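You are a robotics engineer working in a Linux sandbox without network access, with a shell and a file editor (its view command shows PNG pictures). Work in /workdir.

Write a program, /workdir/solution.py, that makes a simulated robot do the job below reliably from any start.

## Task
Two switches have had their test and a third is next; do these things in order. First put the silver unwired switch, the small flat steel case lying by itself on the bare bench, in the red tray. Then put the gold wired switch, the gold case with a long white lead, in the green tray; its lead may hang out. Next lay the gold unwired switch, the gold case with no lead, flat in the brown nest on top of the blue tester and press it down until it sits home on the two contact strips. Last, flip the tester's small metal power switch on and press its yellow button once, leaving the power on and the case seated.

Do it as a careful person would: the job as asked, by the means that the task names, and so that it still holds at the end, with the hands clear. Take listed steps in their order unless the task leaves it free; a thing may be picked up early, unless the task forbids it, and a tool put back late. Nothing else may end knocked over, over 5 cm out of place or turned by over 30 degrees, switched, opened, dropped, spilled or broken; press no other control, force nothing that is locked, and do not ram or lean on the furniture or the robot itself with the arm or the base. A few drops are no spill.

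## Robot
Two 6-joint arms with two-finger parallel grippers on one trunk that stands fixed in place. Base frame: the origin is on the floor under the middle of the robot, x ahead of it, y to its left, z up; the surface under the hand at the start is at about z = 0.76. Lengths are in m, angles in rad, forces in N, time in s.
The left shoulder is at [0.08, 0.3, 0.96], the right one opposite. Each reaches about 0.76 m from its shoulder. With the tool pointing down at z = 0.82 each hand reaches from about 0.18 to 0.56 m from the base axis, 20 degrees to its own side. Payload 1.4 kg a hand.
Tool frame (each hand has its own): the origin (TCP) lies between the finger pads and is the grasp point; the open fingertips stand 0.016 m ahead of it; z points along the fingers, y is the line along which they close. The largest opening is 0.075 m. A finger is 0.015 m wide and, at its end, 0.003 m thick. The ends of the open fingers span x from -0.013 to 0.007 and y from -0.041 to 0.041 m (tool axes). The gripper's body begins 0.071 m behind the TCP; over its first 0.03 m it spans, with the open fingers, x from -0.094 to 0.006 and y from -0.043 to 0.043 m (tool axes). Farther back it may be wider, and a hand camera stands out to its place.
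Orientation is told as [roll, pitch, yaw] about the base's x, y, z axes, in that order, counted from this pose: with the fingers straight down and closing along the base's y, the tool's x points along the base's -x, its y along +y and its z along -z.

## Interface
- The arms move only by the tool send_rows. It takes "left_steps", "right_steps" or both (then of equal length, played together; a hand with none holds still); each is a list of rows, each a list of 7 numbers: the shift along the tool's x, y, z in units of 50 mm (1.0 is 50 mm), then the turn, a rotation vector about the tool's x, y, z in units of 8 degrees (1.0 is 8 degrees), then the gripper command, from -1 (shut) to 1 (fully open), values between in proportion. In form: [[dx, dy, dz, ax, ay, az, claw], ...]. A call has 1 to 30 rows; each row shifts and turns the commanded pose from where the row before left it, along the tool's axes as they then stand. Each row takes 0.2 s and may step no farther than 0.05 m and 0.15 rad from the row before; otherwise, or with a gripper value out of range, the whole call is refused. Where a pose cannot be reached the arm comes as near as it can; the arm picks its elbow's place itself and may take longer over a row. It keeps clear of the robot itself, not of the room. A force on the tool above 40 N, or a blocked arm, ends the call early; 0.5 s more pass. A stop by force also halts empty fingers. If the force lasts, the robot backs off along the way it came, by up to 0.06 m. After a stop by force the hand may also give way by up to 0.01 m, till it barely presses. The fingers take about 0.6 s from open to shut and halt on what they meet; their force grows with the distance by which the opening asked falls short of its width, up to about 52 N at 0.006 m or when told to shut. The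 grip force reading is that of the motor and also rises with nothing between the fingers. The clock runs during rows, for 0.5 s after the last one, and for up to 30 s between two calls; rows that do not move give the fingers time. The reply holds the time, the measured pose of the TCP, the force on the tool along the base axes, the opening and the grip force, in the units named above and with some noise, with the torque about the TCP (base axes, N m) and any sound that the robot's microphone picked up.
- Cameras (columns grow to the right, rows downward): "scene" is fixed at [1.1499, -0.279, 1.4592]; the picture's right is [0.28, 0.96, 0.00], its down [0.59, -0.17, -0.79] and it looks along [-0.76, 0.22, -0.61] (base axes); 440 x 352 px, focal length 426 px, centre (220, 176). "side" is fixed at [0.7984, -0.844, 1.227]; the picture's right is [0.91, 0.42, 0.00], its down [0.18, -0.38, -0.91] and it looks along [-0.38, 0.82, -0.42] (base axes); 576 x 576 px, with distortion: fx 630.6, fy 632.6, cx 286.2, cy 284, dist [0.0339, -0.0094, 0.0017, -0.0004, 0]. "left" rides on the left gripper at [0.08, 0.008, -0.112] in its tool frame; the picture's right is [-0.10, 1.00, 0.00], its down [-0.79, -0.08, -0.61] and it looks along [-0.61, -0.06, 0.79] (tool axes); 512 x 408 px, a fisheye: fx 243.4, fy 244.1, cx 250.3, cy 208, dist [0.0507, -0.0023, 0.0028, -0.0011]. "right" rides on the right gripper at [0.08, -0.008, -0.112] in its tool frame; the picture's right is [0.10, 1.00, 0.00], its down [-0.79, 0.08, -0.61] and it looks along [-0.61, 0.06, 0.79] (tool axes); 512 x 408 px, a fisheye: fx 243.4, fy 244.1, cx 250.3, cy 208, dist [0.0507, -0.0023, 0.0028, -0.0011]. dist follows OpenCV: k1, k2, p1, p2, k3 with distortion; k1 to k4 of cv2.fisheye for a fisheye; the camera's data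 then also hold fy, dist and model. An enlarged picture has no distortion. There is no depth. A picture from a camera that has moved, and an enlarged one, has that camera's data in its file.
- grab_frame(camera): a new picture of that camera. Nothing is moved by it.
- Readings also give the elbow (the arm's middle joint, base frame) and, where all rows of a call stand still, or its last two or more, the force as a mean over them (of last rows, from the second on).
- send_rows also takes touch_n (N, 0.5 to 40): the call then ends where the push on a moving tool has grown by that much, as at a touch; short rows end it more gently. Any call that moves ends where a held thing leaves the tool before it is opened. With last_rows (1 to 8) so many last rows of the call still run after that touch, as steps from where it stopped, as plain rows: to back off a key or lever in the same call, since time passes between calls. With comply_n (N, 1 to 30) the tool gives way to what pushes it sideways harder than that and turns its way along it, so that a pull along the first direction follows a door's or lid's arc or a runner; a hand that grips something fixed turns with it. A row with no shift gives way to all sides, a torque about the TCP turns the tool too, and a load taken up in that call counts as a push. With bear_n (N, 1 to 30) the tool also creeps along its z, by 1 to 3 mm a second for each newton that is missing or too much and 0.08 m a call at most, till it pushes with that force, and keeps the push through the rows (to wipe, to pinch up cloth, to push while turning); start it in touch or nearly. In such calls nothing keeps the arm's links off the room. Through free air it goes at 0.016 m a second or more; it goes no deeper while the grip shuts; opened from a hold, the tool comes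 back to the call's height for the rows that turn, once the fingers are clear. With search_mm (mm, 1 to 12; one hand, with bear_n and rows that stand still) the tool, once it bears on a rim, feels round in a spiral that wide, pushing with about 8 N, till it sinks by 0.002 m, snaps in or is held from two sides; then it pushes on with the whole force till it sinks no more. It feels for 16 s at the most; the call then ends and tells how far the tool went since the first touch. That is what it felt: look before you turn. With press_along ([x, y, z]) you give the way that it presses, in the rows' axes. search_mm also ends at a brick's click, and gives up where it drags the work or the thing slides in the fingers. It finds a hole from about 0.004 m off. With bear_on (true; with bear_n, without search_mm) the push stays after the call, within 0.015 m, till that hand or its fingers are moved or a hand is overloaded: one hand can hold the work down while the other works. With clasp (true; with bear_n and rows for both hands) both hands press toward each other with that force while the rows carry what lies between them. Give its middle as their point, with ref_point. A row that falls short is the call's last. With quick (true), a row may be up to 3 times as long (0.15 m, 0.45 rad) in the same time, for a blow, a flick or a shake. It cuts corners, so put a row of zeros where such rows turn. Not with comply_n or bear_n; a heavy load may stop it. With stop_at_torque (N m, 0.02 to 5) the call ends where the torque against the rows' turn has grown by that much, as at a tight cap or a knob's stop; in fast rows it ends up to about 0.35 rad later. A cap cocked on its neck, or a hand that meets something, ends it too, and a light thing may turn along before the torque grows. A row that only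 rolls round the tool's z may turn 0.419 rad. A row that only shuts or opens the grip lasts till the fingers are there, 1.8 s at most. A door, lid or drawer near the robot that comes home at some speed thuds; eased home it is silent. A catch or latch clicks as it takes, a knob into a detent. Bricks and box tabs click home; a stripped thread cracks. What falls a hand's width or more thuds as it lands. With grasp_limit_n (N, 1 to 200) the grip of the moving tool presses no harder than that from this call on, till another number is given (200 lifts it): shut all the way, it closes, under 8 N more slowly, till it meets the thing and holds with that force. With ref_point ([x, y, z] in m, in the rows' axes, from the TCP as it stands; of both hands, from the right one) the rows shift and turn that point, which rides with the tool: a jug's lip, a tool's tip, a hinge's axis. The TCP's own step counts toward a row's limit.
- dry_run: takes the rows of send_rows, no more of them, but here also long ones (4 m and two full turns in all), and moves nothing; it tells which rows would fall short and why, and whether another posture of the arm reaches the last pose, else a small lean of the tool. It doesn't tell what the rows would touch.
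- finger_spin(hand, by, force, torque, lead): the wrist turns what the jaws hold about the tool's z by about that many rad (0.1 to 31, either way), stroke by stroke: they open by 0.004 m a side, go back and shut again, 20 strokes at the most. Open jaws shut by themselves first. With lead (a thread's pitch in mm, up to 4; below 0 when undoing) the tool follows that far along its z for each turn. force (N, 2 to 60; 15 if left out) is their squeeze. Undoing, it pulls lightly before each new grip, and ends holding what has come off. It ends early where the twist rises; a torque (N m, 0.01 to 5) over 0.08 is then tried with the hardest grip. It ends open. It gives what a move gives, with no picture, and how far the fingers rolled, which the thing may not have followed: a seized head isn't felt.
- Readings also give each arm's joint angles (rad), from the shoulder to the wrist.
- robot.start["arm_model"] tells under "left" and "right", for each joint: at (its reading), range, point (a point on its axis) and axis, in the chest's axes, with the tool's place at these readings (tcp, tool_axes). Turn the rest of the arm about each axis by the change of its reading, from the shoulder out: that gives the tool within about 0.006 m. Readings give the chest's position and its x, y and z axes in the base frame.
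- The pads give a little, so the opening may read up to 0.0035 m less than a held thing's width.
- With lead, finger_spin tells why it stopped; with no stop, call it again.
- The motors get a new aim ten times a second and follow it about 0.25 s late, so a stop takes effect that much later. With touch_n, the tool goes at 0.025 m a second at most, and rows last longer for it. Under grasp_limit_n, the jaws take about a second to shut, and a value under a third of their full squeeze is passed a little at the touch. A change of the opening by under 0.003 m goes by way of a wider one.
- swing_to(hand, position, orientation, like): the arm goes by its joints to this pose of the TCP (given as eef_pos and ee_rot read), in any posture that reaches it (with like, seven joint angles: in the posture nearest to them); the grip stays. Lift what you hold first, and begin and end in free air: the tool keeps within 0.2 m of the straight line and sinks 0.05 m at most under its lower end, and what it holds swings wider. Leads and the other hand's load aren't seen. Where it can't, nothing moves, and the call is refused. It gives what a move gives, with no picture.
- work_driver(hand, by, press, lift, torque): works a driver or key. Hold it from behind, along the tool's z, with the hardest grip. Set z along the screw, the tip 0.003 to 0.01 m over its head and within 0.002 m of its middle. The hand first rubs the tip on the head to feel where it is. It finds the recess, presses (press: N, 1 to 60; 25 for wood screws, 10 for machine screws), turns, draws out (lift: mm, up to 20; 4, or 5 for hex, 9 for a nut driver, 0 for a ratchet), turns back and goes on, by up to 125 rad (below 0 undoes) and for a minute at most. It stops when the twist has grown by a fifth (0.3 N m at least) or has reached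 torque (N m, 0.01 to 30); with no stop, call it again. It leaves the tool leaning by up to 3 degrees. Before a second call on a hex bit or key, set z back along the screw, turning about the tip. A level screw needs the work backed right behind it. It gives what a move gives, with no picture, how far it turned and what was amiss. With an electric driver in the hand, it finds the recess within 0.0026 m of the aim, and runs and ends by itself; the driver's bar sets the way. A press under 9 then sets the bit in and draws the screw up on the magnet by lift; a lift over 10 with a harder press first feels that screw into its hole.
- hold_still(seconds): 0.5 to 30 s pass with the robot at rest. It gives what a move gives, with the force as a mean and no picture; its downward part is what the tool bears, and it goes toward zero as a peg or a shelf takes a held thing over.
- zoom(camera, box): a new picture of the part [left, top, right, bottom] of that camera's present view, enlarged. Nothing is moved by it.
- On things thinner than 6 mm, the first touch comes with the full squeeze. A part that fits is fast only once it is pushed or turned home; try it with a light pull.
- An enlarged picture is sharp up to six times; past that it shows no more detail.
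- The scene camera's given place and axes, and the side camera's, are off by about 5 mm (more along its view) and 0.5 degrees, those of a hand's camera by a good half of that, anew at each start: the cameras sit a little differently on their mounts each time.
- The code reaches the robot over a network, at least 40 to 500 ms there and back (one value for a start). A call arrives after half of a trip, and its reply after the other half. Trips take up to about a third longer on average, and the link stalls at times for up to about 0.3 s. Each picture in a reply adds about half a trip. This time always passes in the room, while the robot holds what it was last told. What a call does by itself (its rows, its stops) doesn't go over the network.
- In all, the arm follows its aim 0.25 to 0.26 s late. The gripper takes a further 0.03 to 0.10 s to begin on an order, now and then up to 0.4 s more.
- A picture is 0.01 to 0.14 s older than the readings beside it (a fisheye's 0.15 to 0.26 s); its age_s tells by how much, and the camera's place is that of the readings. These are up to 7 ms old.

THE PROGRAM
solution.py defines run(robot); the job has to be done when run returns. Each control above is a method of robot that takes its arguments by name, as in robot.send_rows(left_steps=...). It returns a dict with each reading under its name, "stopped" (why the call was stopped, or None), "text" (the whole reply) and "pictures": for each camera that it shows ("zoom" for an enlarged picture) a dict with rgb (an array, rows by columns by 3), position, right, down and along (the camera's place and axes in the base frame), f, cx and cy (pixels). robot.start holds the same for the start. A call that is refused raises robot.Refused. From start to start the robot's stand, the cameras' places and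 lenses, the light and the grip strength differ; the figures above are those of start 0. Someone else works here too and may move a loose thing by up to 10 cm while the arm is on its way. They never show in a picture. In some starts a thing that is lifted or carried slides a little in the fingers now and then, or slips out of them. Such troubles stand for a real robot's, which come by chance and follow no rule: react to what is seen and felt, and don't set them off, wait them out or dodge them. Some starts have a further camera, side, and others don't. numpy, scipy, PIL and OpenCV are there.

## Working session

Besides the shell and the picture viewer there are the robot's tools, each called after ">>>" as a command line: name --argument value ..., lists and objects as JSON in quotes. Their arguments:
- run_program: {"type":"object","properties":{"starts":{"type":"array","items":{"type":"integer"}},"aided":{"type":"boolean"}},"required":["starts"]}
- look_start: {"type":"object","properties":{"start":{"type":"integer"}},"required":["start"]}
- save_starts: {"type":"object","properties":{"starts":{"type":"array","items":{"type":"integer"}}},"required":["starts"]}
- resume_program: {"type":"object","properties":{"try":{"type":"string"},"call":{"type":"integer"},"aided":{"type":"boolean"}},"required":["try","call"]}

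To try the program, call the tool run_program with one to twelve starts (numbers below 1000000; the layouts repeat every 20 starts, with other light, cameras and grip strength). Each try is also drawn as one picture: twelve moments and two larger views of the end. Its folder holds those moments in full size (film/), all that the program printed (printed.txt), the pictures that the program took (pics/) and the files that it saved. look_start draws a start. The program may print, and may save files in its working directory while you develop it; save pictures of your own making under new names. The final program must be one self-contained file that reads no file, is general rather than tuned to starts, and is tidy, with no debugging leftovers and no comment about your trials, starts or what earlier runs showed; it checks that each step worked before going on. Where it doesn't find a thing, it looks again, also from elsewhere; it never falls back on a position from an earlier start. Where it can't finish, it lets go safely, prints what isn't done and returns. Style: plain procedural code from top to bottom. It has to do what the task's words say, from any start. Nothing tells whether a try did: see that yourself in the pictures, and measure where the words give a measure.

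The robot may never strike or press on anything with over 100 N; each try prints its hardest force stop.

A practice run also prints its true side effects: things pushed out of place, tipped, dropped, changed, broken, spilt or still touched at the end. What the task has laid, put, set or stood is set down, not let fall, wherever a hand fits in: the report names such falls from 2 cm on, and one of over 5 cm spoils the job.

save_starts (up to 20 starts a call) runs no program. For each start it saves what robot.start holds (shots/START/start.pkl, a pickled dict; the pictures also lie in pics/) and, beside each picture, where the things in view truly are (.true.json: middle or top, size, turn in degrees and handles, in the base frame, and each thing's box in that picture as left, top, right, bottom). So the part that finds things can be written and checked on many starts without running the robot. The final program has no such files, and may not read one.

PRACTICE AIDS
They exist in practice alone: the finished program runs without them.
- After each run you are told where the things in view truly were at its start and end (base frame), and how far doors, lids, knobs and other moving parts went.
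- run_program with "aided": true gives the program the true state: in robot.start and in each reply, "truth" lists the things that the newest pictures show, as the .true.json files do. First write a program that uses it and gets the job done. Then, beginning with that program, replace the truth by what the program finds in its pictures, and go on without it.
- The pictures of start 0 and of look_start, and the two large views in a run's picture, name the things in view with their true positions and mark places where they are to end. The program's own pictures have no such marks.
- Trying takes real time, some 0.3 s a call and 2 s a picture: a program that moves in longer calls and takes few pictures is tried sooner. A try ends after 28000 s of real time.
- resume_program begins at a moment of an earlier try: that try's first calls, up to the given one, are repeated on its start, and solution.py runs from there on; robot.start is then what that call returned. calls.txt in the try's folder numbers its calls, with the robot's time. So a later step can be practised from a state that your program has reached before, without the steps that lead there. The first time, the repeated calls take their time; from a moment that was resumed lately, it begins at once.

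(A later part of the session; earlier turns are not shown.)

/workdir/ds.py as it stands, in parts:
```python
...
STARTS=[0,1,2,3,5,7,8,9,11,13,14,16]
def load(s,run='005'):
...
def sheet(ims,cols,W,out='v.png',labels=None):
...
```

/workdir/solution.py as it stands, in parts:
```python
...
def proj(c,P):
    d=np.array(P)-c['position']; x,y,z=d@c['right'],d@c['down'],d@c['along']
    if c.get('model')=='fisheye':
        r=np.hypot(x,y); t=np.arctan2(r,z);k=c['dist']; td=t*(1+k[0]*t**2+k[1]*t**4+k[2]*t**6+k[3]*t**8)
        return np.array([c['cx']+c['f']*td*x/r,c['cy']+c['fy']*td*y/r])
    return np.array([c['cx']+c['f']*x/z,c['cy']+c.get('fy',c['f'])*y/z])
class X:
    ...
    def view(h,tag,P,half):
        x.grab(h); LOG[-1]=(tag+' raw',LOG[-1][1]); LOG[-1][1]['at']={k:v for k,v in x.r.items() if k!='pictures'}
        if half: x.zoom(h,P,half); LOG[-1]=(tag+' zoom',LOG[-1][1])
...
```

View /workdir/v.png

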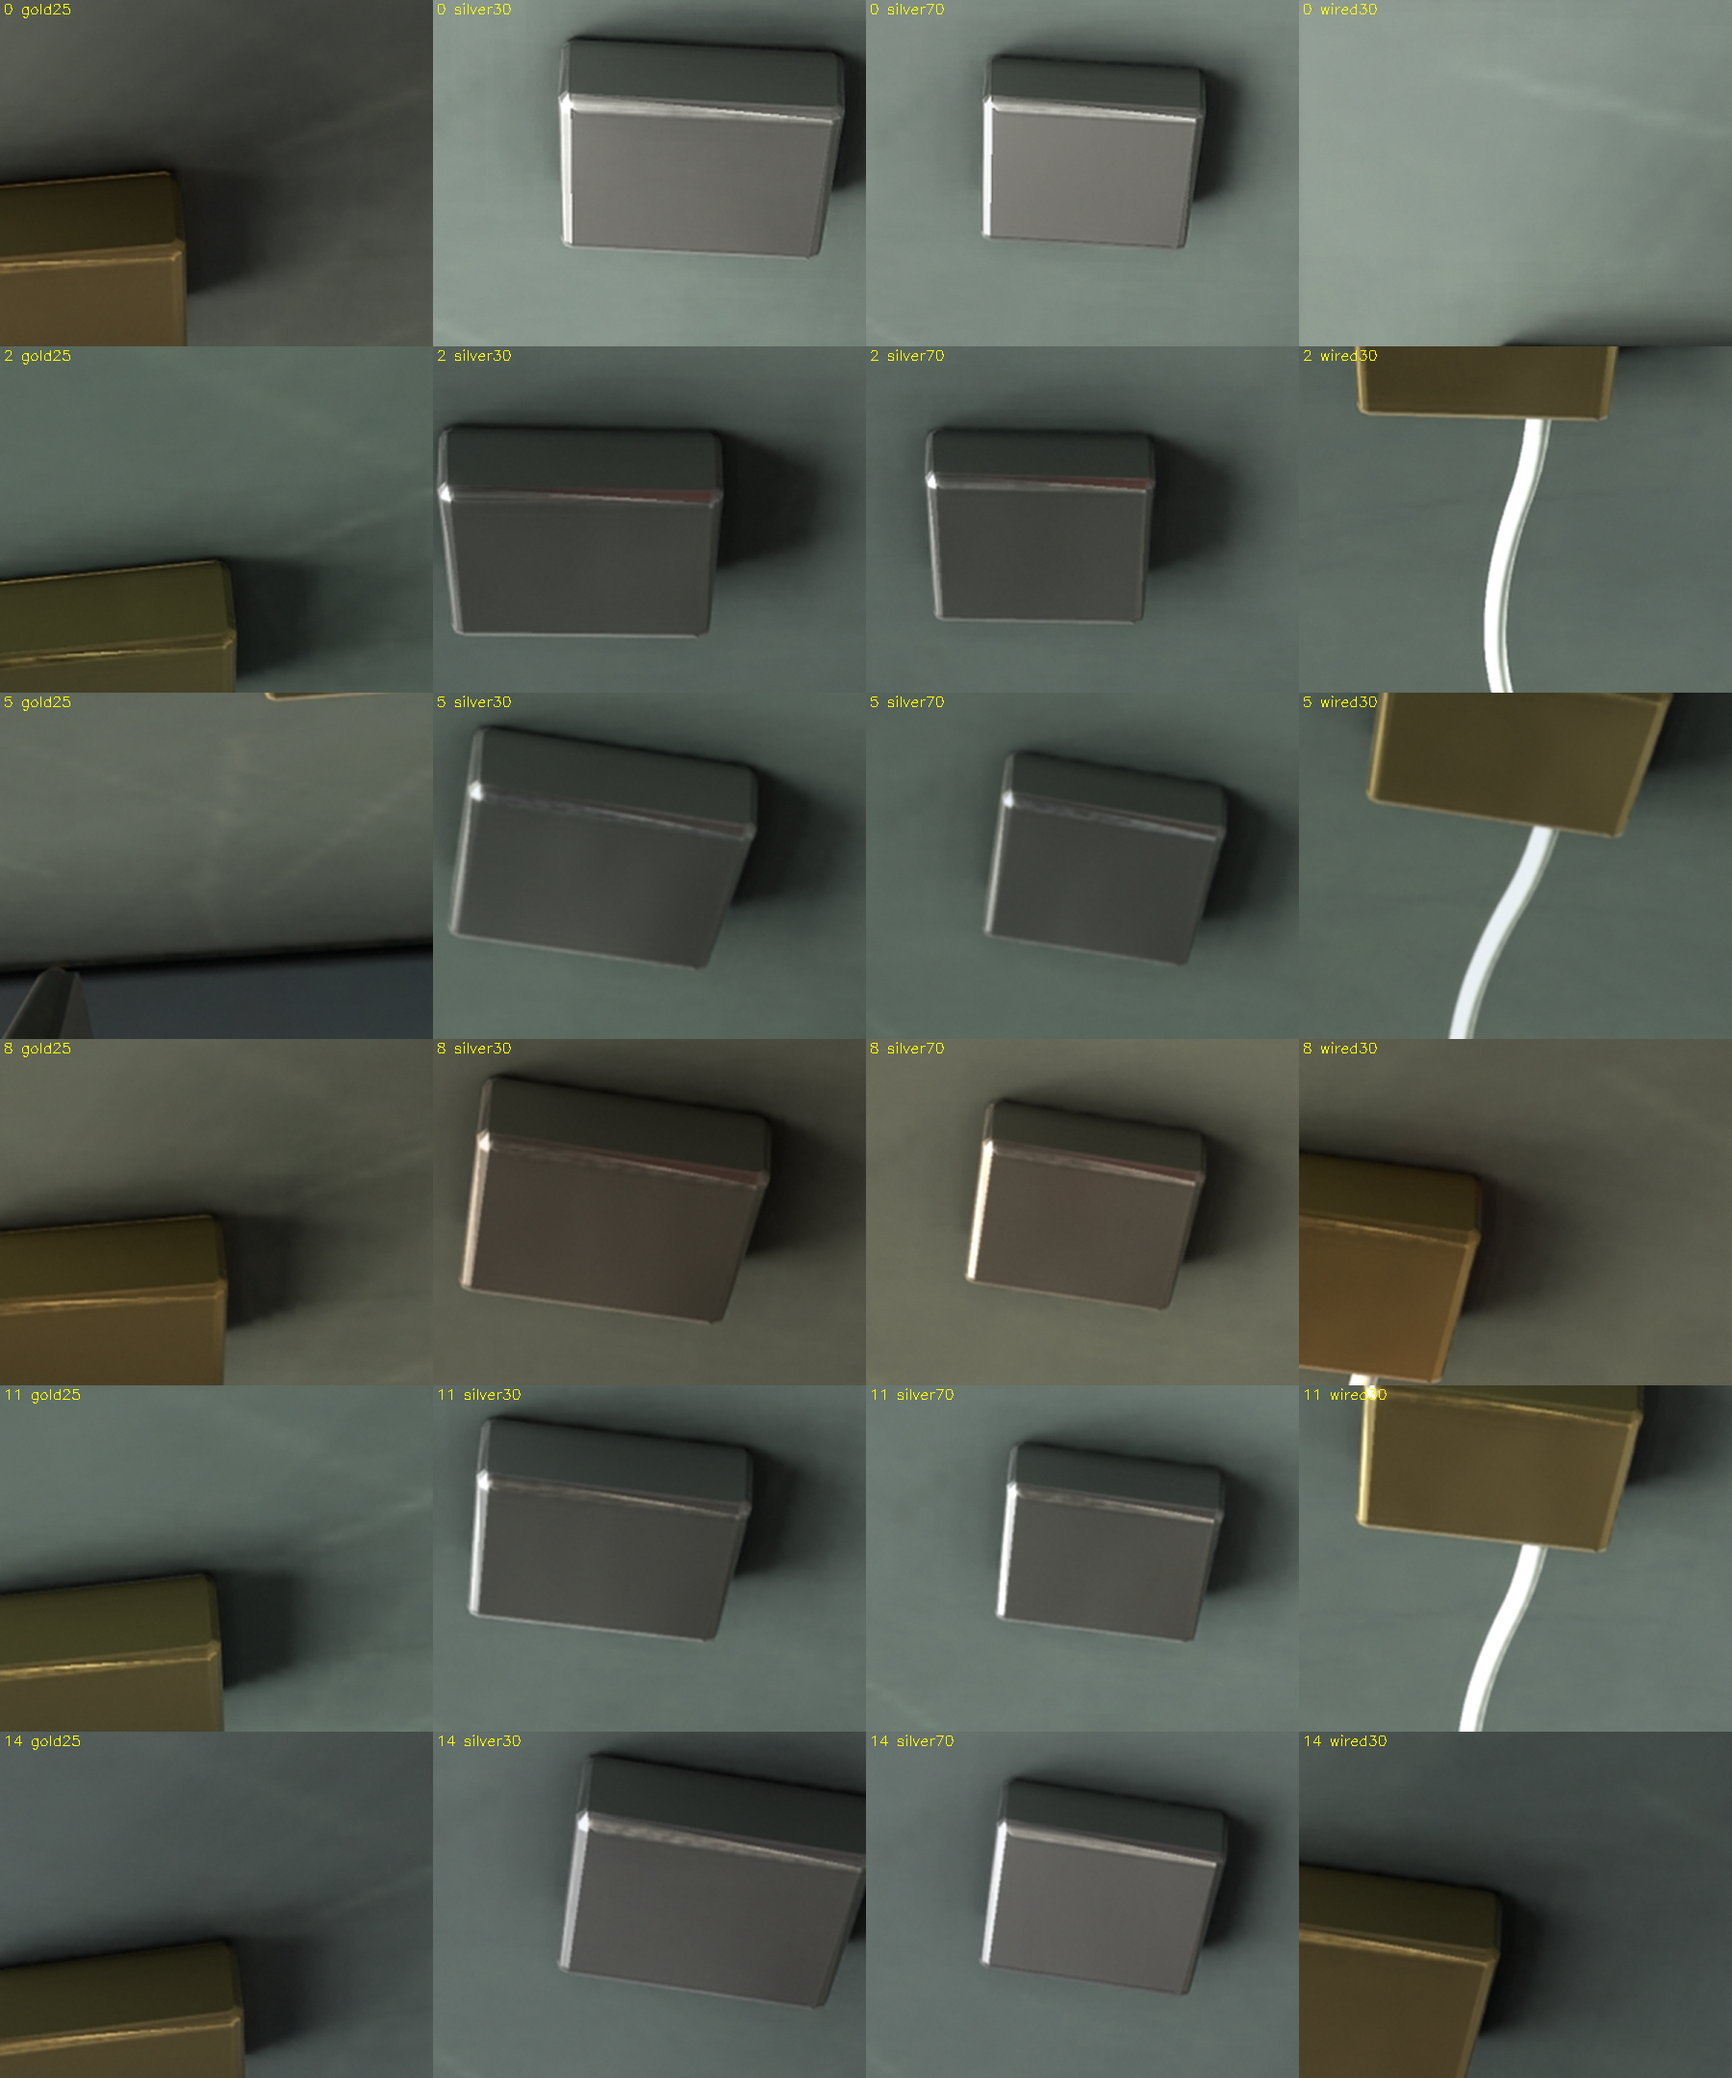

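```bash
mkdir -p /workdir/src; cd /workdir
cat > src/a_head.py <<'E'
"""Sort two tested switches into their trays, then seat and test the third.

The hand cameras find every thing anew. Known shapes are fitted to the edges in
their pictures, which also shows how far a hand leans from where it is read.
"""
import cv2
import numpy as np
from scipy import ndimage
from scipy.optimize import least_squares
from scipy.spatial.transform import Rotation

UP = np.array([0.0, 0.0, 1.0])
BENCH_Z = 0.76

# A switch case: half sizes along its short side, long side and height.
CASE = np.array([0.0095, 0.012, 0.004])
CASE_ROUNDING = 0.0009

# The tester, counted from the middle of its nest's floor.
NEST_HEIGHT = 0.070
PANEL_Z = -0.0066
RIM_Z = 0.003
BUTTON = np.array([-0.003, -0.072, 0.001])
TOGGLE = np.array([-0.003, -0.125, -0.004])
# Outlines: x range, y range, height, bright inside (1) or outside (-1), points a side, sides.
TESTER_OUTLINES = [
    ((-0.0439, 0.1042), (-0.1591, 0.0518), PANEL_Z, 1, 40, (0, 1, 2, 3)),
    ((0.0502, 0.0722), (-0.0591, 0.0350), -0.0038, 1, 16, (0, 1, 2, 3)),
    ((-0.0218, 0.0218), (-0.0268, 0.0268), RIM_Z, -1, 16, (1, 2, 3)),
    ((-0.0224, 0.0224), (-0.0268, 0.0268), PANEL_Z, -1, 16, (0,)),
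]


E
cat > src/b_geom.py <<'E'
# ---------------------------------------------------------------- geometry

def unit(v):
    return v / (np.linalg.norm(v, axis=-1, keepdims=True) + 1e-12)


def turn(vector):
    return Rotation.from_rotvec(vector).as_matrix()


def heading(axes):
    return float(np.arctan2(-axes[0, 1], axes[1, 1]))


def lean(axes):
    return float(np.arccos(np.clip(axes[2, 2], -1, 1)))


def wrap(angle, period):
    return (angle + period / 2) % period - period / 2


def project(cam, points):
    """Pixels of points in the base frame."""
    d = np.asarray(points) - cam["position"]
    x, y, z = d @ cam["right"], d @ cam["down"], d @ cam["along"]
    if cam.get("model") == "fisheye":
        r = np.hypot(x, y) + 1e-12
        t = np.arctan2(r, z)
        scale = t * np.polyval([*cam["dist"][::-1], 1], t * t) / r
    else:
        scale = 1 / np.maximum(z, 1e-6)
    return np.stack([cam["cx"] + cam["f"] * x * scale,
                     cam["cy"] + cam.get("fy", cam["f"]) * y * scale], -1)


def ray(cam, pixel):
    """Direction in the base frame in which a pixel looks."""
    x = (pixel[0] - cam["cx"]) / cam["f"]
    y = (pixel[1] - cam["cy"]) / cam.get("fy", cam["f"])
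    z = 1.0
    if cam.get("model") == "fisheye":
        r = t = np.hypot(x, y) + 1e-12
        for _ in range(6):
            t = r / np.polyval([*cam["dist"][::-1], 1], t * t)
        x, y, z = x / r * np.sin(t), y / r * np.sin(t), np.cos(t)
    return unit(x * cam["right"] + y * cam["down"] + z * cam["along"])


def on_plane(cam, pixel, z):
    d = ray(cam, pixel)
    return cam["position"] + d * (z - cam["position"][2]) / min(d[2], -0.05)


def tones(cam):
    """Brightness, warmth and greenness of a picture, on a log scale."""
    if "tones" not in cam:
        r, g, b = np.moveaxis(np.log(cam["rgb"].astype(np.float32) + 8), -1, 0)
        cam["tones"] = np.dstack([(r + g + b) / 3, r - b, g - (r + b) / 2])
    return cam["tones"]


def sample(image, pixels):
    """Values of an image between its pixels, NaN beyond its border."""
    at = [pixels[..., 1], pixels[..., 0]]
    planes = np.moveaxis(np.atleast_3d(image), -1, 0)
    return np.stack([ndimage.map_coordinates(p, at, order=1, cval=np.nan) for p in planes], -1)


def edge_normals(cam, points, along, outward):
    """Pixels of points on edges, and the edges' outward normals in the picture."""
    pixels = project(cam, points)
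    t = unit(project(cam, points + 1e-4 * along) - pixels)
    normals = np.stack([-t[..., 1], t[..., 0]], -1)
    side = ((project(cam, points + 1e-4 * outward) - pixels) * normals).sum(-1, keepdims=True)
    return pixels, normals * np.sign(side)


def peak_offsets(strength, index, offsets):
    """Places of the chosen peaks, finer than the steps of their profiles."""
    rows = np.arange(len(index))
    a, b, c = (strength[rows, index + i] for i in (-1, 0, 1))
    return offsets[index] + np.clip(0.25 * (a - c) / np.minimum(a - 2 * b + c, -1e-9), -0.5, 0.5)


E
cat > src/c_case.py <<'E'
# ---------------------------------------------------------------- seeing a case

def case_edges(eye):
    """Pieces of a case's edges as seen from eye, all in the case's own axes.

    Gives points (pieces by 5), directions, outward normals and which pieces are
    on the silhouette; the others are creases between two faces in view.
    """
    half = CASE - CASE_ROUNDING
    points, along, outward, outline = [], [], [], []
    for axis, count in enumerate((3, 4, 1)):
        a, b = (axis + 1) % 3, (axis + 2) % 3
        for sa, sb in ((1, 1), (1, -1), (-1, 1), (-1, -1)):
            faces = int(sa * eye[a] > half[a]) + int(sb * eye[b] > half[b])
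            if faces == 0:
                continue
            direction, corner = np.eye(3)[axis], np.zeros(3)
            corner[[a, b]] = sa, sb
            middle = corner * half
            normal = unit(np.cross(direction, middle - eye))
            normal *= np.sign(normal @ corner) or 1
            middle = middle + CASE_ROUNDING * (normal if faces == 1 else unit(corner))
            steps = np.linspace(-0.88, 0.88, 5 * count).reshape(count, 5, 1)
            points.extend(middle + steps * direction * half)
            along += [direction] * count
            outward += [normal] * count
            outline += [faces == 1] * count
    return np.array(points), np.array(along), np.array(outward), np.array(outline)


def case_in_picture(cam, centre, axes):
    points, along, outward, outline = case_edges(axes.T @ (cam["position"] - centre))
    pixels, normals = edge_normals(cam, points @ axes.T + centre, (along @ axes.T)[:, None],
                                   (outward @ axes.T)[:, None])
    return points, pixels, normals, outline


def contrast(cam):
    if "contrast" not in cam:
        cam["contrast"] = cv2.GaussianBlur(tones(cam) * np.float32([1, 1, 2.5]), (0, 0), 1.0)
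    return cam["contrast"]


def guess_case(cam, centre, poses, slack):
    """Slides a case's outline over the picture in each of the poses, at a few
    distances and up to slack from centre; gives the best matches."""
    shrink, bins = 3, 12
    image = contrast(cam)
    sharp = image - cv2.GaussianBlur(image, (0, 0), 5)
    gx, gy = (cv2.Sobel(sharp, cv2.CV_32F, *d, scale=1 / 8) for d in ((1, 0), (0, 1)))
    xx, xy, yy = (cv2.blur((u * v).sum(-1), (3, 3)) for u, v in ((gx, gx), (gx, gy), (gy, gy)))
    distance = np.linalg.norm(centre - cam["position"])
    reach = int(slack * cam["f"] / distance / shrink)
    pad = 2 * reach + 1
    maps = []
    for angle in np.arange(bins) * np.pi / bins:
        across = (xx - yy) * np.cos(2 * angle) + 2 * xy * np.sin(2 * angle)
        strength = np.maximum(across, 0) / (xx + yy + 0.008 ** 2)
        strength = cv2.GaussianBlur(cv2.dilate(strength ** 2, np.ones((3, 3))), (0, 0), 2.5)
        maps.append(np.pad(strength[::shrink, ::shrink], pad))
    matches = []
    for axes in poses:
        for scale in (0.86, 0.93, 1.0, 1.07, 1.15):
            place = cam["position"] + scale * (centre - cam["position"])
            _, pixels, normals, _ = case_in_picture(cam, place, axes)
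            pixels, normals = pixels[:, 1::2].reshape(-1, 2), normals[:, 1::2].reshape(-1, 2)
            which = np.round(np.arctan2(normals[:, 1], normals[:, 0]) / np.pi * bins).astype(int)
            total = np.zeros((pad, pad), np.float32)
            for (u, v), k in zip(np.round(pixels / shrink).astype(int) + pad - reach, which):
                window = maps[k % bins][max(v, 0):max(v + pad, 0), max(u, 0):max(u + pad, 0)]
                if window.shape == total.shape:
                    total += window
            v, u = np.unravel_index(total.argmax(), total.shape)
            pixel = project(cam, place) + shrink * np.array([u - reach, v - reach])
            matches.append((total.max() / len(pixels),
                            cam["position"] + scale * distance * ray(cam, pixel), axes))
    return sorted(matches, key=lambda m: -m[0])[:3]


def refine_case(cam, centre, axes, trust):
    """Fits a case's silhouette to the outermost sharp edges near it.

    trust is how far (rad) the case is expected to lean from the axes given.
    """
    x = np.zeros(6)
    zoom = cam["f"] / np.linalg.norm(centre - cam["position"]) / 9000
    for reach in (14, 11, 8, 6, 4, 3):
        points, pixels, normals, outline = case_in_picture(cam, centre + x[3:], turn(x[:3]) @ axes)
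        offsets = np.arange(-round(reach * zoom) - 4, round(reach * zoom) + 4.1, 0.5)
        profiles = sample(contrast(cam), pixels[:, :, None]
                          + offsets[:, None] * normals[:, :, None]).mean(1)
        slope = np.nan_to_num(profiles[:, 2:] - profiles[:, :-2])
        strength = np.linalg.norm(slope[:, 5:-5] - (slope[:, 10:] + slope[:, :-10]) / 4, axis=-1)
        offsets = offsets[6:-6]
        inner = strength[:, 1:-1]
        floor = np.maximum(0.25 * inner.max(1, keepdims=True), 0.008)
        peaks = (inner >= strength[:, 2:]) & (inner >= strength[:, :-2]) & (inner > floor)
        index = inner.shape[1] - peaks[:, ::-1].argmax(1)
        seen = peaks.any(1) & outline
        n = normals[:, 2]
        found = pixels[:, 2] + peak_offsets(strength, index, offsets)[:, None] * n

        def misfit(x):
            moved = points[:, 2] @ (turn(x[:3]) @ axes).T + centre + x[3:]
            gaps = ((project(cam, moved) - found) * n).sum(1)[seen]
            return np.r_[gaps, x[:2] / trust, x[2] / 0.2, x[3:] / 0.02]

        fit = least_squares(misfit, x, loss="cauchy", f_scale=max(reach * zoom / 4, 1), x_scale=0.01)
        x = fit.x
    support = np.exp(-(fit.fun[:-6] / 1.5) ** 2).sum() / outline.sum()
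    return {"centre": centre + x[3:], "axes": turn(x[:3]) @ axes, "support": support}


def fit_case(cam, centre, poses, slack, trust=0.07):
    """The case nearest in shape to what the picture shows about centre, or None."""
    fits = [refine_case(cam, place, axes, trust)
            for _, place, axes in guess_case(cam, centre, poses, slack)]
    best = max(fits, key=lambda f: f["support"])
    return best if best["support"] > 0.55 else None


E
cat > tv.py <<'E'
from ds import *
import glob,time
for f in sorted(glob.glob('src/[a-e]_*.py')): exec(open(f).read())
def draw(c,f,col=(255,0,255)):
    m=c['rgb'].copy()
    if f is not None:
        _,px,_,o=case_in_picture(c,f['centre'],f['axes'])
        for u in px[o].reshape(-1,2): cv2.circle(m,(int(round(u[0])),int(round(u[1]))),1,col,-1)
    return m
FLAT=[turn([0,0,a]) for a in np.radians(np.arange(-90,90,10))]
E
cat > t3.py <<'E'
from tv import *
ims=[];lab=[]
for s in STARTS:
    D=load(s);N=D['N']
    for t,off in (('gold60',(-.14,-.002)),('gold25',(-.14,-.002)),('silver70',(-.1,-.462)),('silver30',(-.1,-.462)),('wired70',(-.08,-.572)),('wired30',(-.08,-.572))):
        c=D[t+' zoom']; C=N+[*off,-.066]; t0=time.time()
        g=guess_case(c,C,FLAT,0.022); fs=[refine_case(c,p,a,.07) for _,p,a in g]; f=max(fs,key=lambda f:f['support'])
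        tcp=np.array(D[t+' at'][('left' if t[0]=='g' else 'right')+'_eef_pos'])
        rv=Rotation.from_matrix(f['axes']).as_rotvec()
        e=tcp+f['axes'].T@(f['centre']-tcp)-C
        print(s,t,'g%.2f'%g[0][0],'sup',np.round([f['support'] for f in fs],2),np.degrees(rv).round(1),(e*1000).round(1),'%.1fs'%(time.time()-t0))
        if t[-2:] in('30','25'):
            u=project(c,f['centre']).astype(int); m=np.pad(draw(c,f),((150,150),(150,150),(0,0))); ims.append(m[u[1]+30:u[1]+270,u[0]:u[0]+300]); lab.append(f'{s} {t}')
sheet(ims,6,300,labels=lab)
E
python3 t3.py
```

```text
0 gold60 g0.90 sup [0.99 0.99 0.99] [ 0.3 -7.  -0.8] [-10.9  -3.5   7.5] 0.5s
0 gold25 g0.88 sup [0.92 0.92 0.64] [-0.2 -4.9 -1.3] [-6.5 -2.7  7.5] 0.5s
0 silver70 g0.86 sup [0.89 0.94 0.89] [-0.4 -2.7  3.1] [-2.1  2.7  7.6] 0.5s
0 silver30 g0.87 sup [0.83 0.88 0.88] [-0.3 -4.4  3.1] [-1.8  1.8  6. ] 0.5s
0 wired70 g0.87 sup [0.84 0.84 0.84] [-2.1 -1.4  2. ] [-0.4 -1.3  8.8] 0.5s
0 wired30 g0.89 sup [0.88 0.88 0.88] [-2.3 -2.5  1.9] [ 0.  -2.1  5.7] 0.4s
1 gold60 g0.89 sup [0.88 0.88 0.94] [ 7.3 -0.2 -5. ] [-5.7 -0.6 -3.6] 0.3s
1 gold25 g0.85 sup [0.89 0.89 0.95] [ 6.7 -1.  -5.7] [-3.1 -0.4 -5.1] 0.3s
1 silver70 g0.81 sup [0.95 0.95 0.95] [ 3.3 -2.5 -1.7] [2.  0.7 6.1] 0.4s
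1 silver30 g0.81 sup [0.85 0.9  0.85] [ 3.1 -2.5 -1.8] [ 5.4 -1.1  5. ] 0.6s
1 wired70 g0.86 sup [0.88 0.9  0.93] [ 2.4 -0.6 -2.1] [ 6.7 -0.4  5.7] 0.4s
1 wired30 g0.86 sup [0.81 0.81 0.8 ] [ 1.7 -1.4 -1.7] [ 5.7 -1.4  5.4] 0.3s
2 gold60 g0.89 sup [0.91 0.91 0.95] [-0.5 -0.8 -0.3] [-6.   1.8 -3.7] 0.3s
2 gold25 g0.91 sup [0.83 0.83 0.84] [-0.7  2.  -0.2] [-4.5  2.7 -1.7] 0.5s
2 silver70 g0.81 sup [0.89 0.89 0.89] [-2.8 -0.8  3.4] [-5.5 -4.3 -6.9] 0.4s
2 silver30 g0.78 sup [0.96 0.91 0.91] [-3.5  2.9  2.5] [ 0.1 -4.1 -5.2] 0.4s
2 wired70 g0.87 sup [0.85 0.85 0.85] [-1.7 -0.9  2.9] [-7.8 -2.3 -9.8] 0.4s
2 wired30 g0.87 sup [0.91 0.84 0.9 ] [-2.3  1.   2.7] [-1.7 -0.8 -9.3] 0.5s
3 gold60 g0.91 sup [1.   0.93 1.  ] [ 0.4 -3.1 -0.9] [-2.2 -3.9  7.8] 0.4s
3 gold25 g0.91 sup [0.85 0.85 0.64] [ 0.1 -3.  -1.1] [-0.5 -3.3  6.4] 0.4s
3 silver70 g0.87 sup [0.94 0.94 0.94] [-0.5  1.2 -1.7] [-1.3 -2.3 -4.8] 0.4s
3 silver30 g0.89 sup [0.91 0.91 0.91] [-0.8  2.  -2. ] [ 1.9 -1.4 -5.5] 0.5s
3 wired70 g0.89 sup [0.92 0.92 0.94] [-0.4  4.8 -2.2] [ 3.6  1.1 -4.4] 0.5s
3 wired30 g0.89 sup [0.86 0.81 0.86] [-0.7  3.  -2.6] [ 1.8  0.3 -5.7] 0.6s
5 gold60 g0.90 sup [0.97 0.97 0.97] [ 1.7 -0.5  0.7] [-3.1  0.6 -8.7] 0.3s
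5 gold25 g0.91 sup [0.93 0.93 0.72] [1.1 0.8 0.4] [ 0.1  3.3 -8.8] 0.3s
5 silver70 g0.76 sup [0.94 0.94 0.95] [ 3.4 -1.  -1.5] [-4.9  0.7  6. ] 0.3s
5 silver30 g0.77 sup [0.8  0.76 0.86] [-0.  -2.8 -4.8] [-2.7  4.1  2.1] 0.3s
5 wired70 g0.83 sup [0.88 0.87 0.83] [ 2.   1.  -2.9] [2.5 0.5 1.3] 0.3s
5 wired30 g0.83 sup [0.82 0.82 0.88] [ 1.5 -0.8 -2.7] [-2.8  1.8  3.3] 0.3s
7 gold60 g0.87 sup [0.99 0.99 0.99] [ 1.3 -2.3 -1.5] [-0.7  1.  -4.5] 0.2s
7 gold25 g0.87 sup [0.97 0.97 0.97] [ 0.9 -0.5 -1.9] [ 3.6  1.7 -4.2] 0.3s
7 silver70 g0.82 sup [0.89 0.88 0.94] [-3.6 -0.5  2.9] [-4.3 -3.7 -0.6] 0.3s
7 silver30 g0.81 sup [0.9 0.9 0.9] [-3.8 -1.9  2.9] [-1.5 -3.  -3.1] 0.4s
7 wired70 g0.88 sup [0.97 0.9  0.97] [-3.3 -0.1  2.7] [-2.4 -3.3 -5.2] 0.4s
7 wired30 g0.87 sup [0.89 0.89 0.95] [-3.4 -1.6  2.8] [-2.2 -3.  -4.7] 0.4s
8 gold60 g0.90 sup [0.98 0.98 0.98] [-0.1 -5.2 -1.5] [-1.   0.6  0.1] 0.5s
8 gold25 g0.88 sup [0.92 0.92 0.92] [-0.5 -3.5 -1.8] [3.2 1.2 0.1] 0.5s
8 silver70 g0.78 sup [0.91 0.95 0.95] [ 2.6 -5.5 -1.8] [-6.3  1.6 13.5] 0.4s
8 silver30 g0.80 sup [0.86 0.86 0.68] [ 2.1 -5.  -2.1] [-3.1  1.4 11.8] 0.4s
8 wired70 g0.86 sup [0.87 0.87 0.87] [-0.5 -7.5 -2. ] [-5.3 -0.8  8.8] 0.5s
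8 wired30 g0.87 sup [0.79 0.8  0.8 ] [ 1.9 -5.1 -1.1] [-1.7 -4.  11.6] 0.4s
9 gold60 g0.89 sup [0.88 0.94 0.88] [ 0.1 -2.6  1.4] [-6.4 -0.4  5.1] 0.4s
9 gold25 g0.88 sup [0.92 0.91 0.98] [-0.1 -2.9  1.5] [-3.8  1.1  3. ] 0.5s
9 silver70 g0.85 sup [0.92 0.92 0.65] [ 0.2 -1.4  0.6] [-3.8  2.8 -0.3] 0.5s
9 silver30 g0.86 sup [0.9  0.93 0.93] [-0.1  0.2  0.4] [-0.1  3.5 -0.4] 0.5s
9 wired70 g0.90 sup [0.91 0.91 0.91] [-0.2  1.6  0.3] [ 0.9  2.7 -0.1] 0.5s
9 wired30 g0.90 sup [0.83 0.86 0.81] [-0.1  0.1  0.4] [ 0.2  2.  -0.5] 0.4s
11 gold60 g0.90 sup [0.91 0.97 0.92] [0.7 2.6 1.5] [ 0.7  0.8 -7.5] 0.4s
11 gold25 g0.89 sup [0.93 0.87 0.93] [0.3 1.4 1. ] [ 2.8  1.3 -9.7] 0.5s
11 silver70 g0.83 sup [0.97 0.97 0.97] [ 1.3 -2.  -0.6] [-0.   3.1  3.4] 0.4s
11 silver30 g0.86 sup [0.94 0.94 0.94] [ 1.2 -1.1 -0.6] [3.  3.2 2.3] 0.5s
11 wired70 g0.88 sup [0.82 0.82 0.88] [-0.3 -4.  -0.5] [ 0.5  3.  -1.6] 0.5s
11 wired30 g0.89 sup [0.85 0.8  0.85] [ 1.5 -1.5 -0. ] [3.8 0.3 2. ] 0.5s
13 gold60 g0.82 sup [0.93 0.93 0.93] [-2.6  1.4  3.8] [ 2.4  0.3 -7.5] 0.4s
13 gold25 g0.78 sup [0.93 0.93 0.93] [-2.8  1.8  3.9] [ 3.8  1.1 -7.8] 0.5s
13 silver70 g0.83 sup [0.95 0.9  0.95] [ 3.2 -1.4 -0.5] [-5.3 -1.   4. ] 0.4s
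13 silver30 g0.83 sup [0.89 0.94 0.89] [ 3.2 -0.7 -0.6] [-2.1 -3.9  3.2] 0.5s
13 wired70 g0.87 sup [0.93 0.93 0.92] [ 3.2  0.7 -0.4] [-0.4 -2.9  4.7] 0.4s
13 wired30 g0.88 sup [0.88 0.88 0.88] [ 3.1 -1.4 -0.4] [-2.4 -4.3  3.5] 0.3s
14 gold60 g0.88 sup [0.99 0.98 0.99] [-1.5 -2.9  0.9] [-3.4  2.9 -1.6] 0.4s
14 gold25 g0.88 sup [0.86 0.87 0.67] [-1.8 -0.1  0.7] [-1.1  4.1  0.1] 0.4s
14 silver70 g0.79 sup [0.87 0.87 0.89] [ 3.5 -3.3 -0.9] [-6.3  3.7 14.4] 0.4s
14 silver30 g0.76 sup [0.88 0.88 0.9 ] [ 4.  -6.2 -0.4] [-5.9  3.3 12.2] 0.5s
14 wired70 g0.88 sup [0.93 0.93 0.93] [ 2.6 -3.9 -1.1] [-5.2 -1.8 15. ] 0.4s
14 wired30 g0.86 sup [0.85 0.87 0.73] [ 2.4 -3.2 -1.2] [-3.4 -2.9 13.4] 0.5s
16 gold60 g0.87 sup [0.98 0.92 0.98] [ 1.  -0.9  3.7] [ 0.6 -1.9 -2.8] 0.4s
16 gold25 g0.87 sup [0.97 0.91 0.97] [ 0.9 -0.5  3.6] [ 2.1 -2.3 -4.2] 0.5s
16 silver70 g0.85 sup [0.85 0.9  0.89] [ 1.6 -2.3 -0.2] [-0.  -0.8  5. ] 0.5s
16 silver30 g0.86 sup [0.9 0.9 0.9] [ 0.2 -1.7 -1.2] [3.2 1.3 4.3] 0.5s
16 wired70 g0.88 sup [0.8  0.79 0.82] [ 1.  -0.9 -0.5] [ 1.7 -2.5  5.5] 0.4s
16 wired30 g0.87 sup [0.78 0.68 0.83] [-0.1 -1.4 -1.4] [ 3.2 -0.6  3.5] 0.5s
```

```bash
cd /workdir; cat > t4.py <<'E'
from tv import *
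ims=[];lab=[]
for s,t,off in ((2,'gold25',(-.14,-.002)),(5,'silver30',(-.1,-.462)),(8,'wired30',(-.08,-.572)),(16,'wired30',(-.08,-.572)),(0,'gold60',(-.14,-.002)),(2,'silver30',(-.1,-.462))):
    D=load(s);N=D['N']
    c=D[t+' zoom']; C=N+[*off,-.066]
    f=fit_case(c,C,FLAT,0.022)
    u=project(c,f['centre']).astype(int); m=cv2.resize(c['rgb'],None,fx=2.5,fy=2.5,interpolation=cv2.INTER_CUBIC); m=(255*(m/255.)**0.6).astype(np.uint8)
    _,px,_,o=case_in_picture(c,f['centre'],f['axes'])
    for w in px.reshape(-1,2): cv2.circle(m,(int(round(w[0]*2.5+.75)),int(round(w[1]*2.5+.75))),1,(255,0,255),-1)
    u=(u*2.5).astype(int); ims.append(m[u[1]-230:u[1]+230,u[0]-290:u[0]+290]); lab.append(f'{s} {t}')
sheet(ims,3,580,labels=lab)
E
python3 t4.py
```

```text
(no output)
```

View /workdir/v.png

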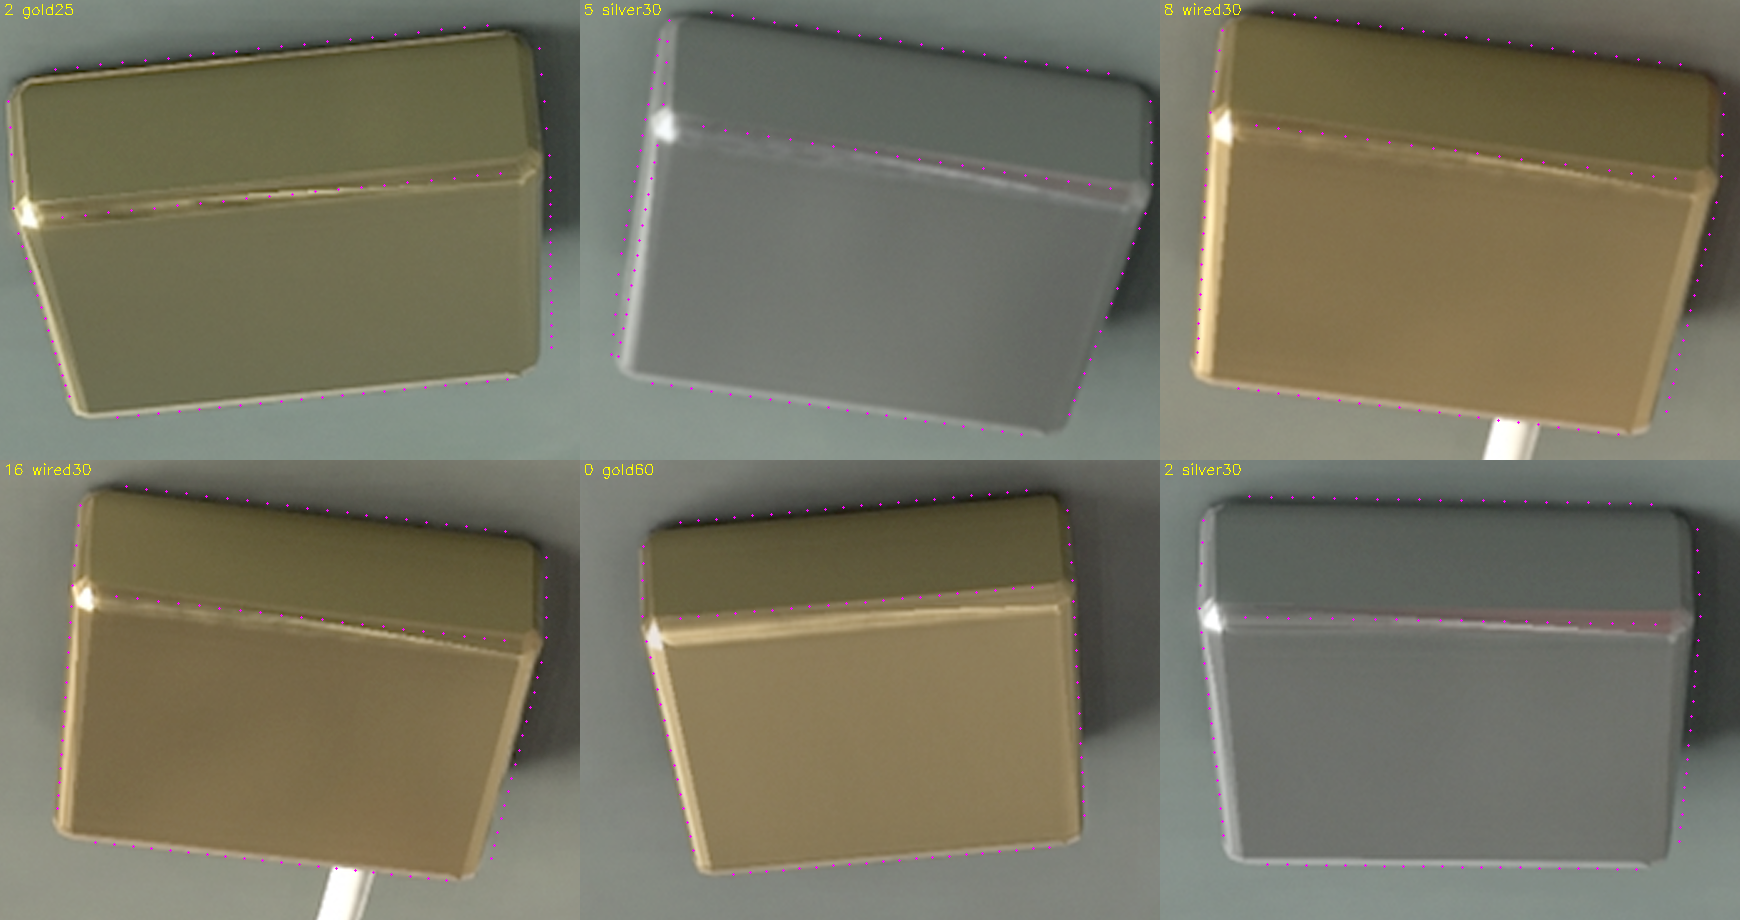

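```bash
cd /workdir; python3 - <<'E'
s=open('src/c_case.py').read()
old=s[s.index("        slope = np.nan_to_num(profiles"):s.index("        seen = peaks.any(1)")]
new='''        strength = np.linalg.norm(np.nan_to_num(profiles[:, 2:] - profiles[:, :-2]), axis=-1)
        sharpness = strength - ndimage.grey_opening(strength, (1, 13))
        peaks = (strength == ndimage.maximum_filter(strength, (1, 17))) & (sharpness > 0.006)
        peaks[:, :6] = peaks[:, -6:] = False
        peaks &= sharpness > 0.3 * (sharpness * peaks).max(1, keepdims=True)
        index = np.where(peaks.any(1), peaks.shape[1] - 1 - peaks[:, ::-1].argmax(1), 1)
        offsets = offsets[1:-1]
'''
open('src/c_case.py','w').write(s.replace(old,new))
E
cat > src/d_tester.py <<'E'
# ---------------------------------------------------------------- seeing the tester

def tester_edges():
    """Points on the tester's outlines, their directions and their bright sides."""
    points, along, bright = [], [], []
    for xs, ys, z, sign, count, sides in TESTER_OUTLINES:
        for side in sides:
            t = np.linspace(0.08, 0.92, count)
            across, end = side // 2, side % 2
            line = np.full((count, 3), z)
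            line[:, across] = (xs, ys)[across][end]
            line[:, 1 - across] = np.interp(t, (0, 1), (ys, xs)[across])
            points.extend(line)
            along += [np.eye(3)[1 - across]] * count
            bright += [np.eye(3)[across] * sign * (1 - 2 * end)] * count
    return np.array(points), np.array(along), np.array(bright)


def find_tester_edges(cam, points, along, bright, reach):
    pixels, normals = edge_normals(cam, points, along, bright)
    offsets = np.arange(-reach - 1, reach + 1.01, 0.5)
    green = cv2.GaussianBlur(cam["rgb"][..., 1].astype(np.float32), (0, 0), 0.6)
    profiles = sample(green, pixels[:, None] + offsets[:, None] * normals[:, None])[..., 0]
    rise, offsets = np.nan_to_num(profiles[:, 2:] - profiles[:, :-2]), offsets[1:-1]
    index = 1 + (rise * np.exp(-0.5 * (offsets / reach) ** 2))[:, 1:-1].argmax(1)
    seen = (rise[np.arange(len(index)), index] > 5) & np.isfinite(profiles).all(1)
    return pixels + peak_offsets(rise, index, offsets)[:, None] * normals, normals, seen


def fit_tester(cams, centre, axes, reaches=(12, 8, 6, 4, 3, 2, 2)):
    """Fits the tester's outlines to a wide picture and any enlarged ones; None if they don't fit."""
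    points, along, bright = tester_edges()
    x = np.zeros(6)
    for reach in reaches:
        now = turn(x[:3]) @ axes
        used = cams if reach < 5 else cams[:1]
        edges = [find_tester_edges(cam, points @ now.T + centre + x[3:], along @ now.T,
                                   bright @ now.T, reach * (cam["f"] / cams[0]["f"]) ** 0.7)
                 for cam in used]

        def misfit(x):
            moved = points @ (turn(x[:3]) @ axes).T + centre + x[3:]
            gaps = [((project(cam, moved) - found) * normals).sum(1)[seen]
                    for cam, (found, normals, seen) in zip(used, edges)]
            return np.concatenate(gaps + [x[:3] / 0.2, x[3:] / 0.03])

        fit = least_squares(misfit, x, loss="cauchy", f_scale=reach / 4, x_scale=0.01)
        x = fit.x
    support = (np.abs(fit.fun[:edges[0][2].sum()]) < 0.7).sum() / len(points)
    if support < 0.4:
        return None
    return {"centre": centre + x[3:], "axes": turn(x[:3]) @ axes, "support": support}


def blobs(mask, least):
    """Middles and areas of a mask's patches, the largest first."""
    _, _, stats, middles = cv2.connectedComponentsWithStats(mask.astype(np.uint8))
    patches = [(m, s[4]) for m, s in zip(middles[1:], stats[1:]) if s[4] >= least]
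    return sorted(patches, key=lambda p: -p[1])


def spot_tester(cam):
    """Finds the tester by its yellow button beside its brown nest."""
    r, g, b = np.moveaxis(np.log(cam["rgb"].astype(np.float32) + 8), -1, 0)
    z = BENCH_Z + NEST_HEIGHT
    buttons = blobs((g - b > 0.5) & (r - g < 0.4) & (cam["rgb"][..., 0] > 110), 40)[:4]
    nests = blobs((r - g > 0.25) & (r - g < 0.9) & (g - b > 0.1), 150)[:4]
    fits = []
    for button, _ in buttons:
        for nest, _ in nests:
            centre = on_plane(cam, nest, z)
            line = centre - on_plane(cam, button, z)
            if not 0.05 < np.linalg.norm(line) < 0.10:
                continue
            axes = turn(UP * (np.arctan2(line[1], line[0]) - np.arctan2(-BUTTON[1], -BUTTON[0])))
            nearer = np.linalg.norm(BUTTON) / np.linalg.norm(line)
            for scale in (1.0, nearer):
                place = cam["position"] + scale * (centre - cam["position"])
                fits.append(fit_tester([cam], place, axes, (16, 12, 8, 6, 4, 3, 2, 2)))
    return max(filter(None, fits), key=lambda f: f["support"], default=None)


E
cat > t3.py <<'E'
from tv import *
E=[]
for s in STARTS:
    D=load(s);N=D['N'];o=f'{s:2d} '
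    for t in ('Lsurvey','gold130','gold60','nest80','nest30','toggle'):
        T=spot_tester(D[t+' raw'])
        o+=f'{t}:'+('none  ' if T is None else '%.2f %s '%(T['support'],np.degrees(Rotation.from_matrix(T['axes']).as_rotvec()).round(1) if t in('Lsurvey','gold60','nest30') else ''))
        if t=='gold60' and T:
            f=fit_case(D['gold60 zoom'],N+[-.14,-.002,-.066],FLAT,.022)
            E.append(np.r_[np.degrees(Rotation.from_matrix(T['axes'].T@f['axes']).as_rotvec()),1000*(T['axes'].T@(f['centre']-T['centre'])-[-.14,-.002,-.066]),f['support']])
    print(o)
E=np.array(E);print(E.round(1));print(E.mean(0),E.std(0))
E
python3 t3.py; python3 t4.py
```

```text
 0 Lsurvey:0.69 [ 1.2 -2.3 -2.5] gold130:none  gold60:none  nest80:0.95  nest30:0.86 [-0.2 -2.8 -1.3] toggle:0.92  
 1 Lsurvey:0.77 [ 6.4  0.9 -6.6] gold130:0.75  gold60:none  nest80:0.94  nest30:0.91 [ 7.1  1.1 -5.2] toggle:0.93  
 2 Lsurvey:0.91 [-0.8  3.  -0.9] gold130:0.81  gold60:none  nest80:0.94  nest30:0.94 [-1.   2.5 -0.8] toggle:0.97  
 3 Lsurvey:0.75 [ 1.6 -1.2 -2.2] gold130:none  gold60:none  nest80:0.96  nest30:0.57 [ 1.  -1.4 -2.1] toggle:0.93  
 5 Lsurvey:0.88 [1.4 3.  0. ] gold130:0.75  gold60:none  nest80:0.95  nest30:0.91 [1.1 2.8 0.4] toggle:0.93  
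 7 Lsurvey:0.83 [ 1.   1.8 -2.1] gold130:0.77  gold60:none  nest80:0.90  nest30:0.90 [ 1.   1.6 -1.9] toggle:0.92  
 8 Lsurvey:0.89 [-0.7 -1.  -1.9] gold130:0.76  gold60:none  nest80:0.95  nest30:0.89 [-0.6 -1.3 -1.6] toggle:0.94  
 9 Lsurvey:0.81 [ 0.6 -0.6  0.6] gold130:none  gold60:none  nest80:0.96  nest30:0.89 [-0.3 -1.1  1.2] toggle:0.94  
11 Lsurvey:0.95 [0.6 3.7 0.8] gold130:0.81  gold60:none  nest80:0.96  nest30:0.93 [0.3 3.4 1.3] toggle:0.95  
13 Lsurvey:0.89 [-1.9  3.1  4. ] gold130:0.81  gold60:none  nest80:0.95  nest30:0.92 [-3.   2.7  3.5] toggle:0.93  
14 Lsurvey:0.91 [-1.9  1.   0.6] gold130:0.77  gold60:none  nest80:0.95  nest30:0.92 [-2.   0.6  0.7] toggle:0.93  
16 Lsurvey:0.84 [1.1 0.6 2.7] gold130:none  gold60:none  nest80:0.94  nest30:0.86 [0.4 0.4 3.1] toggle:0.97  
[]
nan nan/workdir/t3.py:12: RuntimeWarning: Mean of empty slice.
  E=np.array(E);print(E.round(1));print(E.mean(0),E.std(0))
numpy/_core/_methods.py:144: RuntimeWarning: invalid value encountered in scalar divide
  ret = ret.dtype.type(ret / rcount)
numpy/_core/_methods.py:222: RuntimeWarning: Degrees of freedom <= 0 for slice
  ret = _var(a, axis=axis, dtype=dtype, out=out, ddof=ddof,
numpy/_core/_methods.py:180: RuntimeWarning: invalid value encountered in divide
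  arrmean = um.true_divide(arrmean, div, out=arrmean,
numpy/_core/_methods.py:214: RuntimeWarning: invalid value encountered in scalar divide
  ret = ret.dtype.type(ret / rcount)
```

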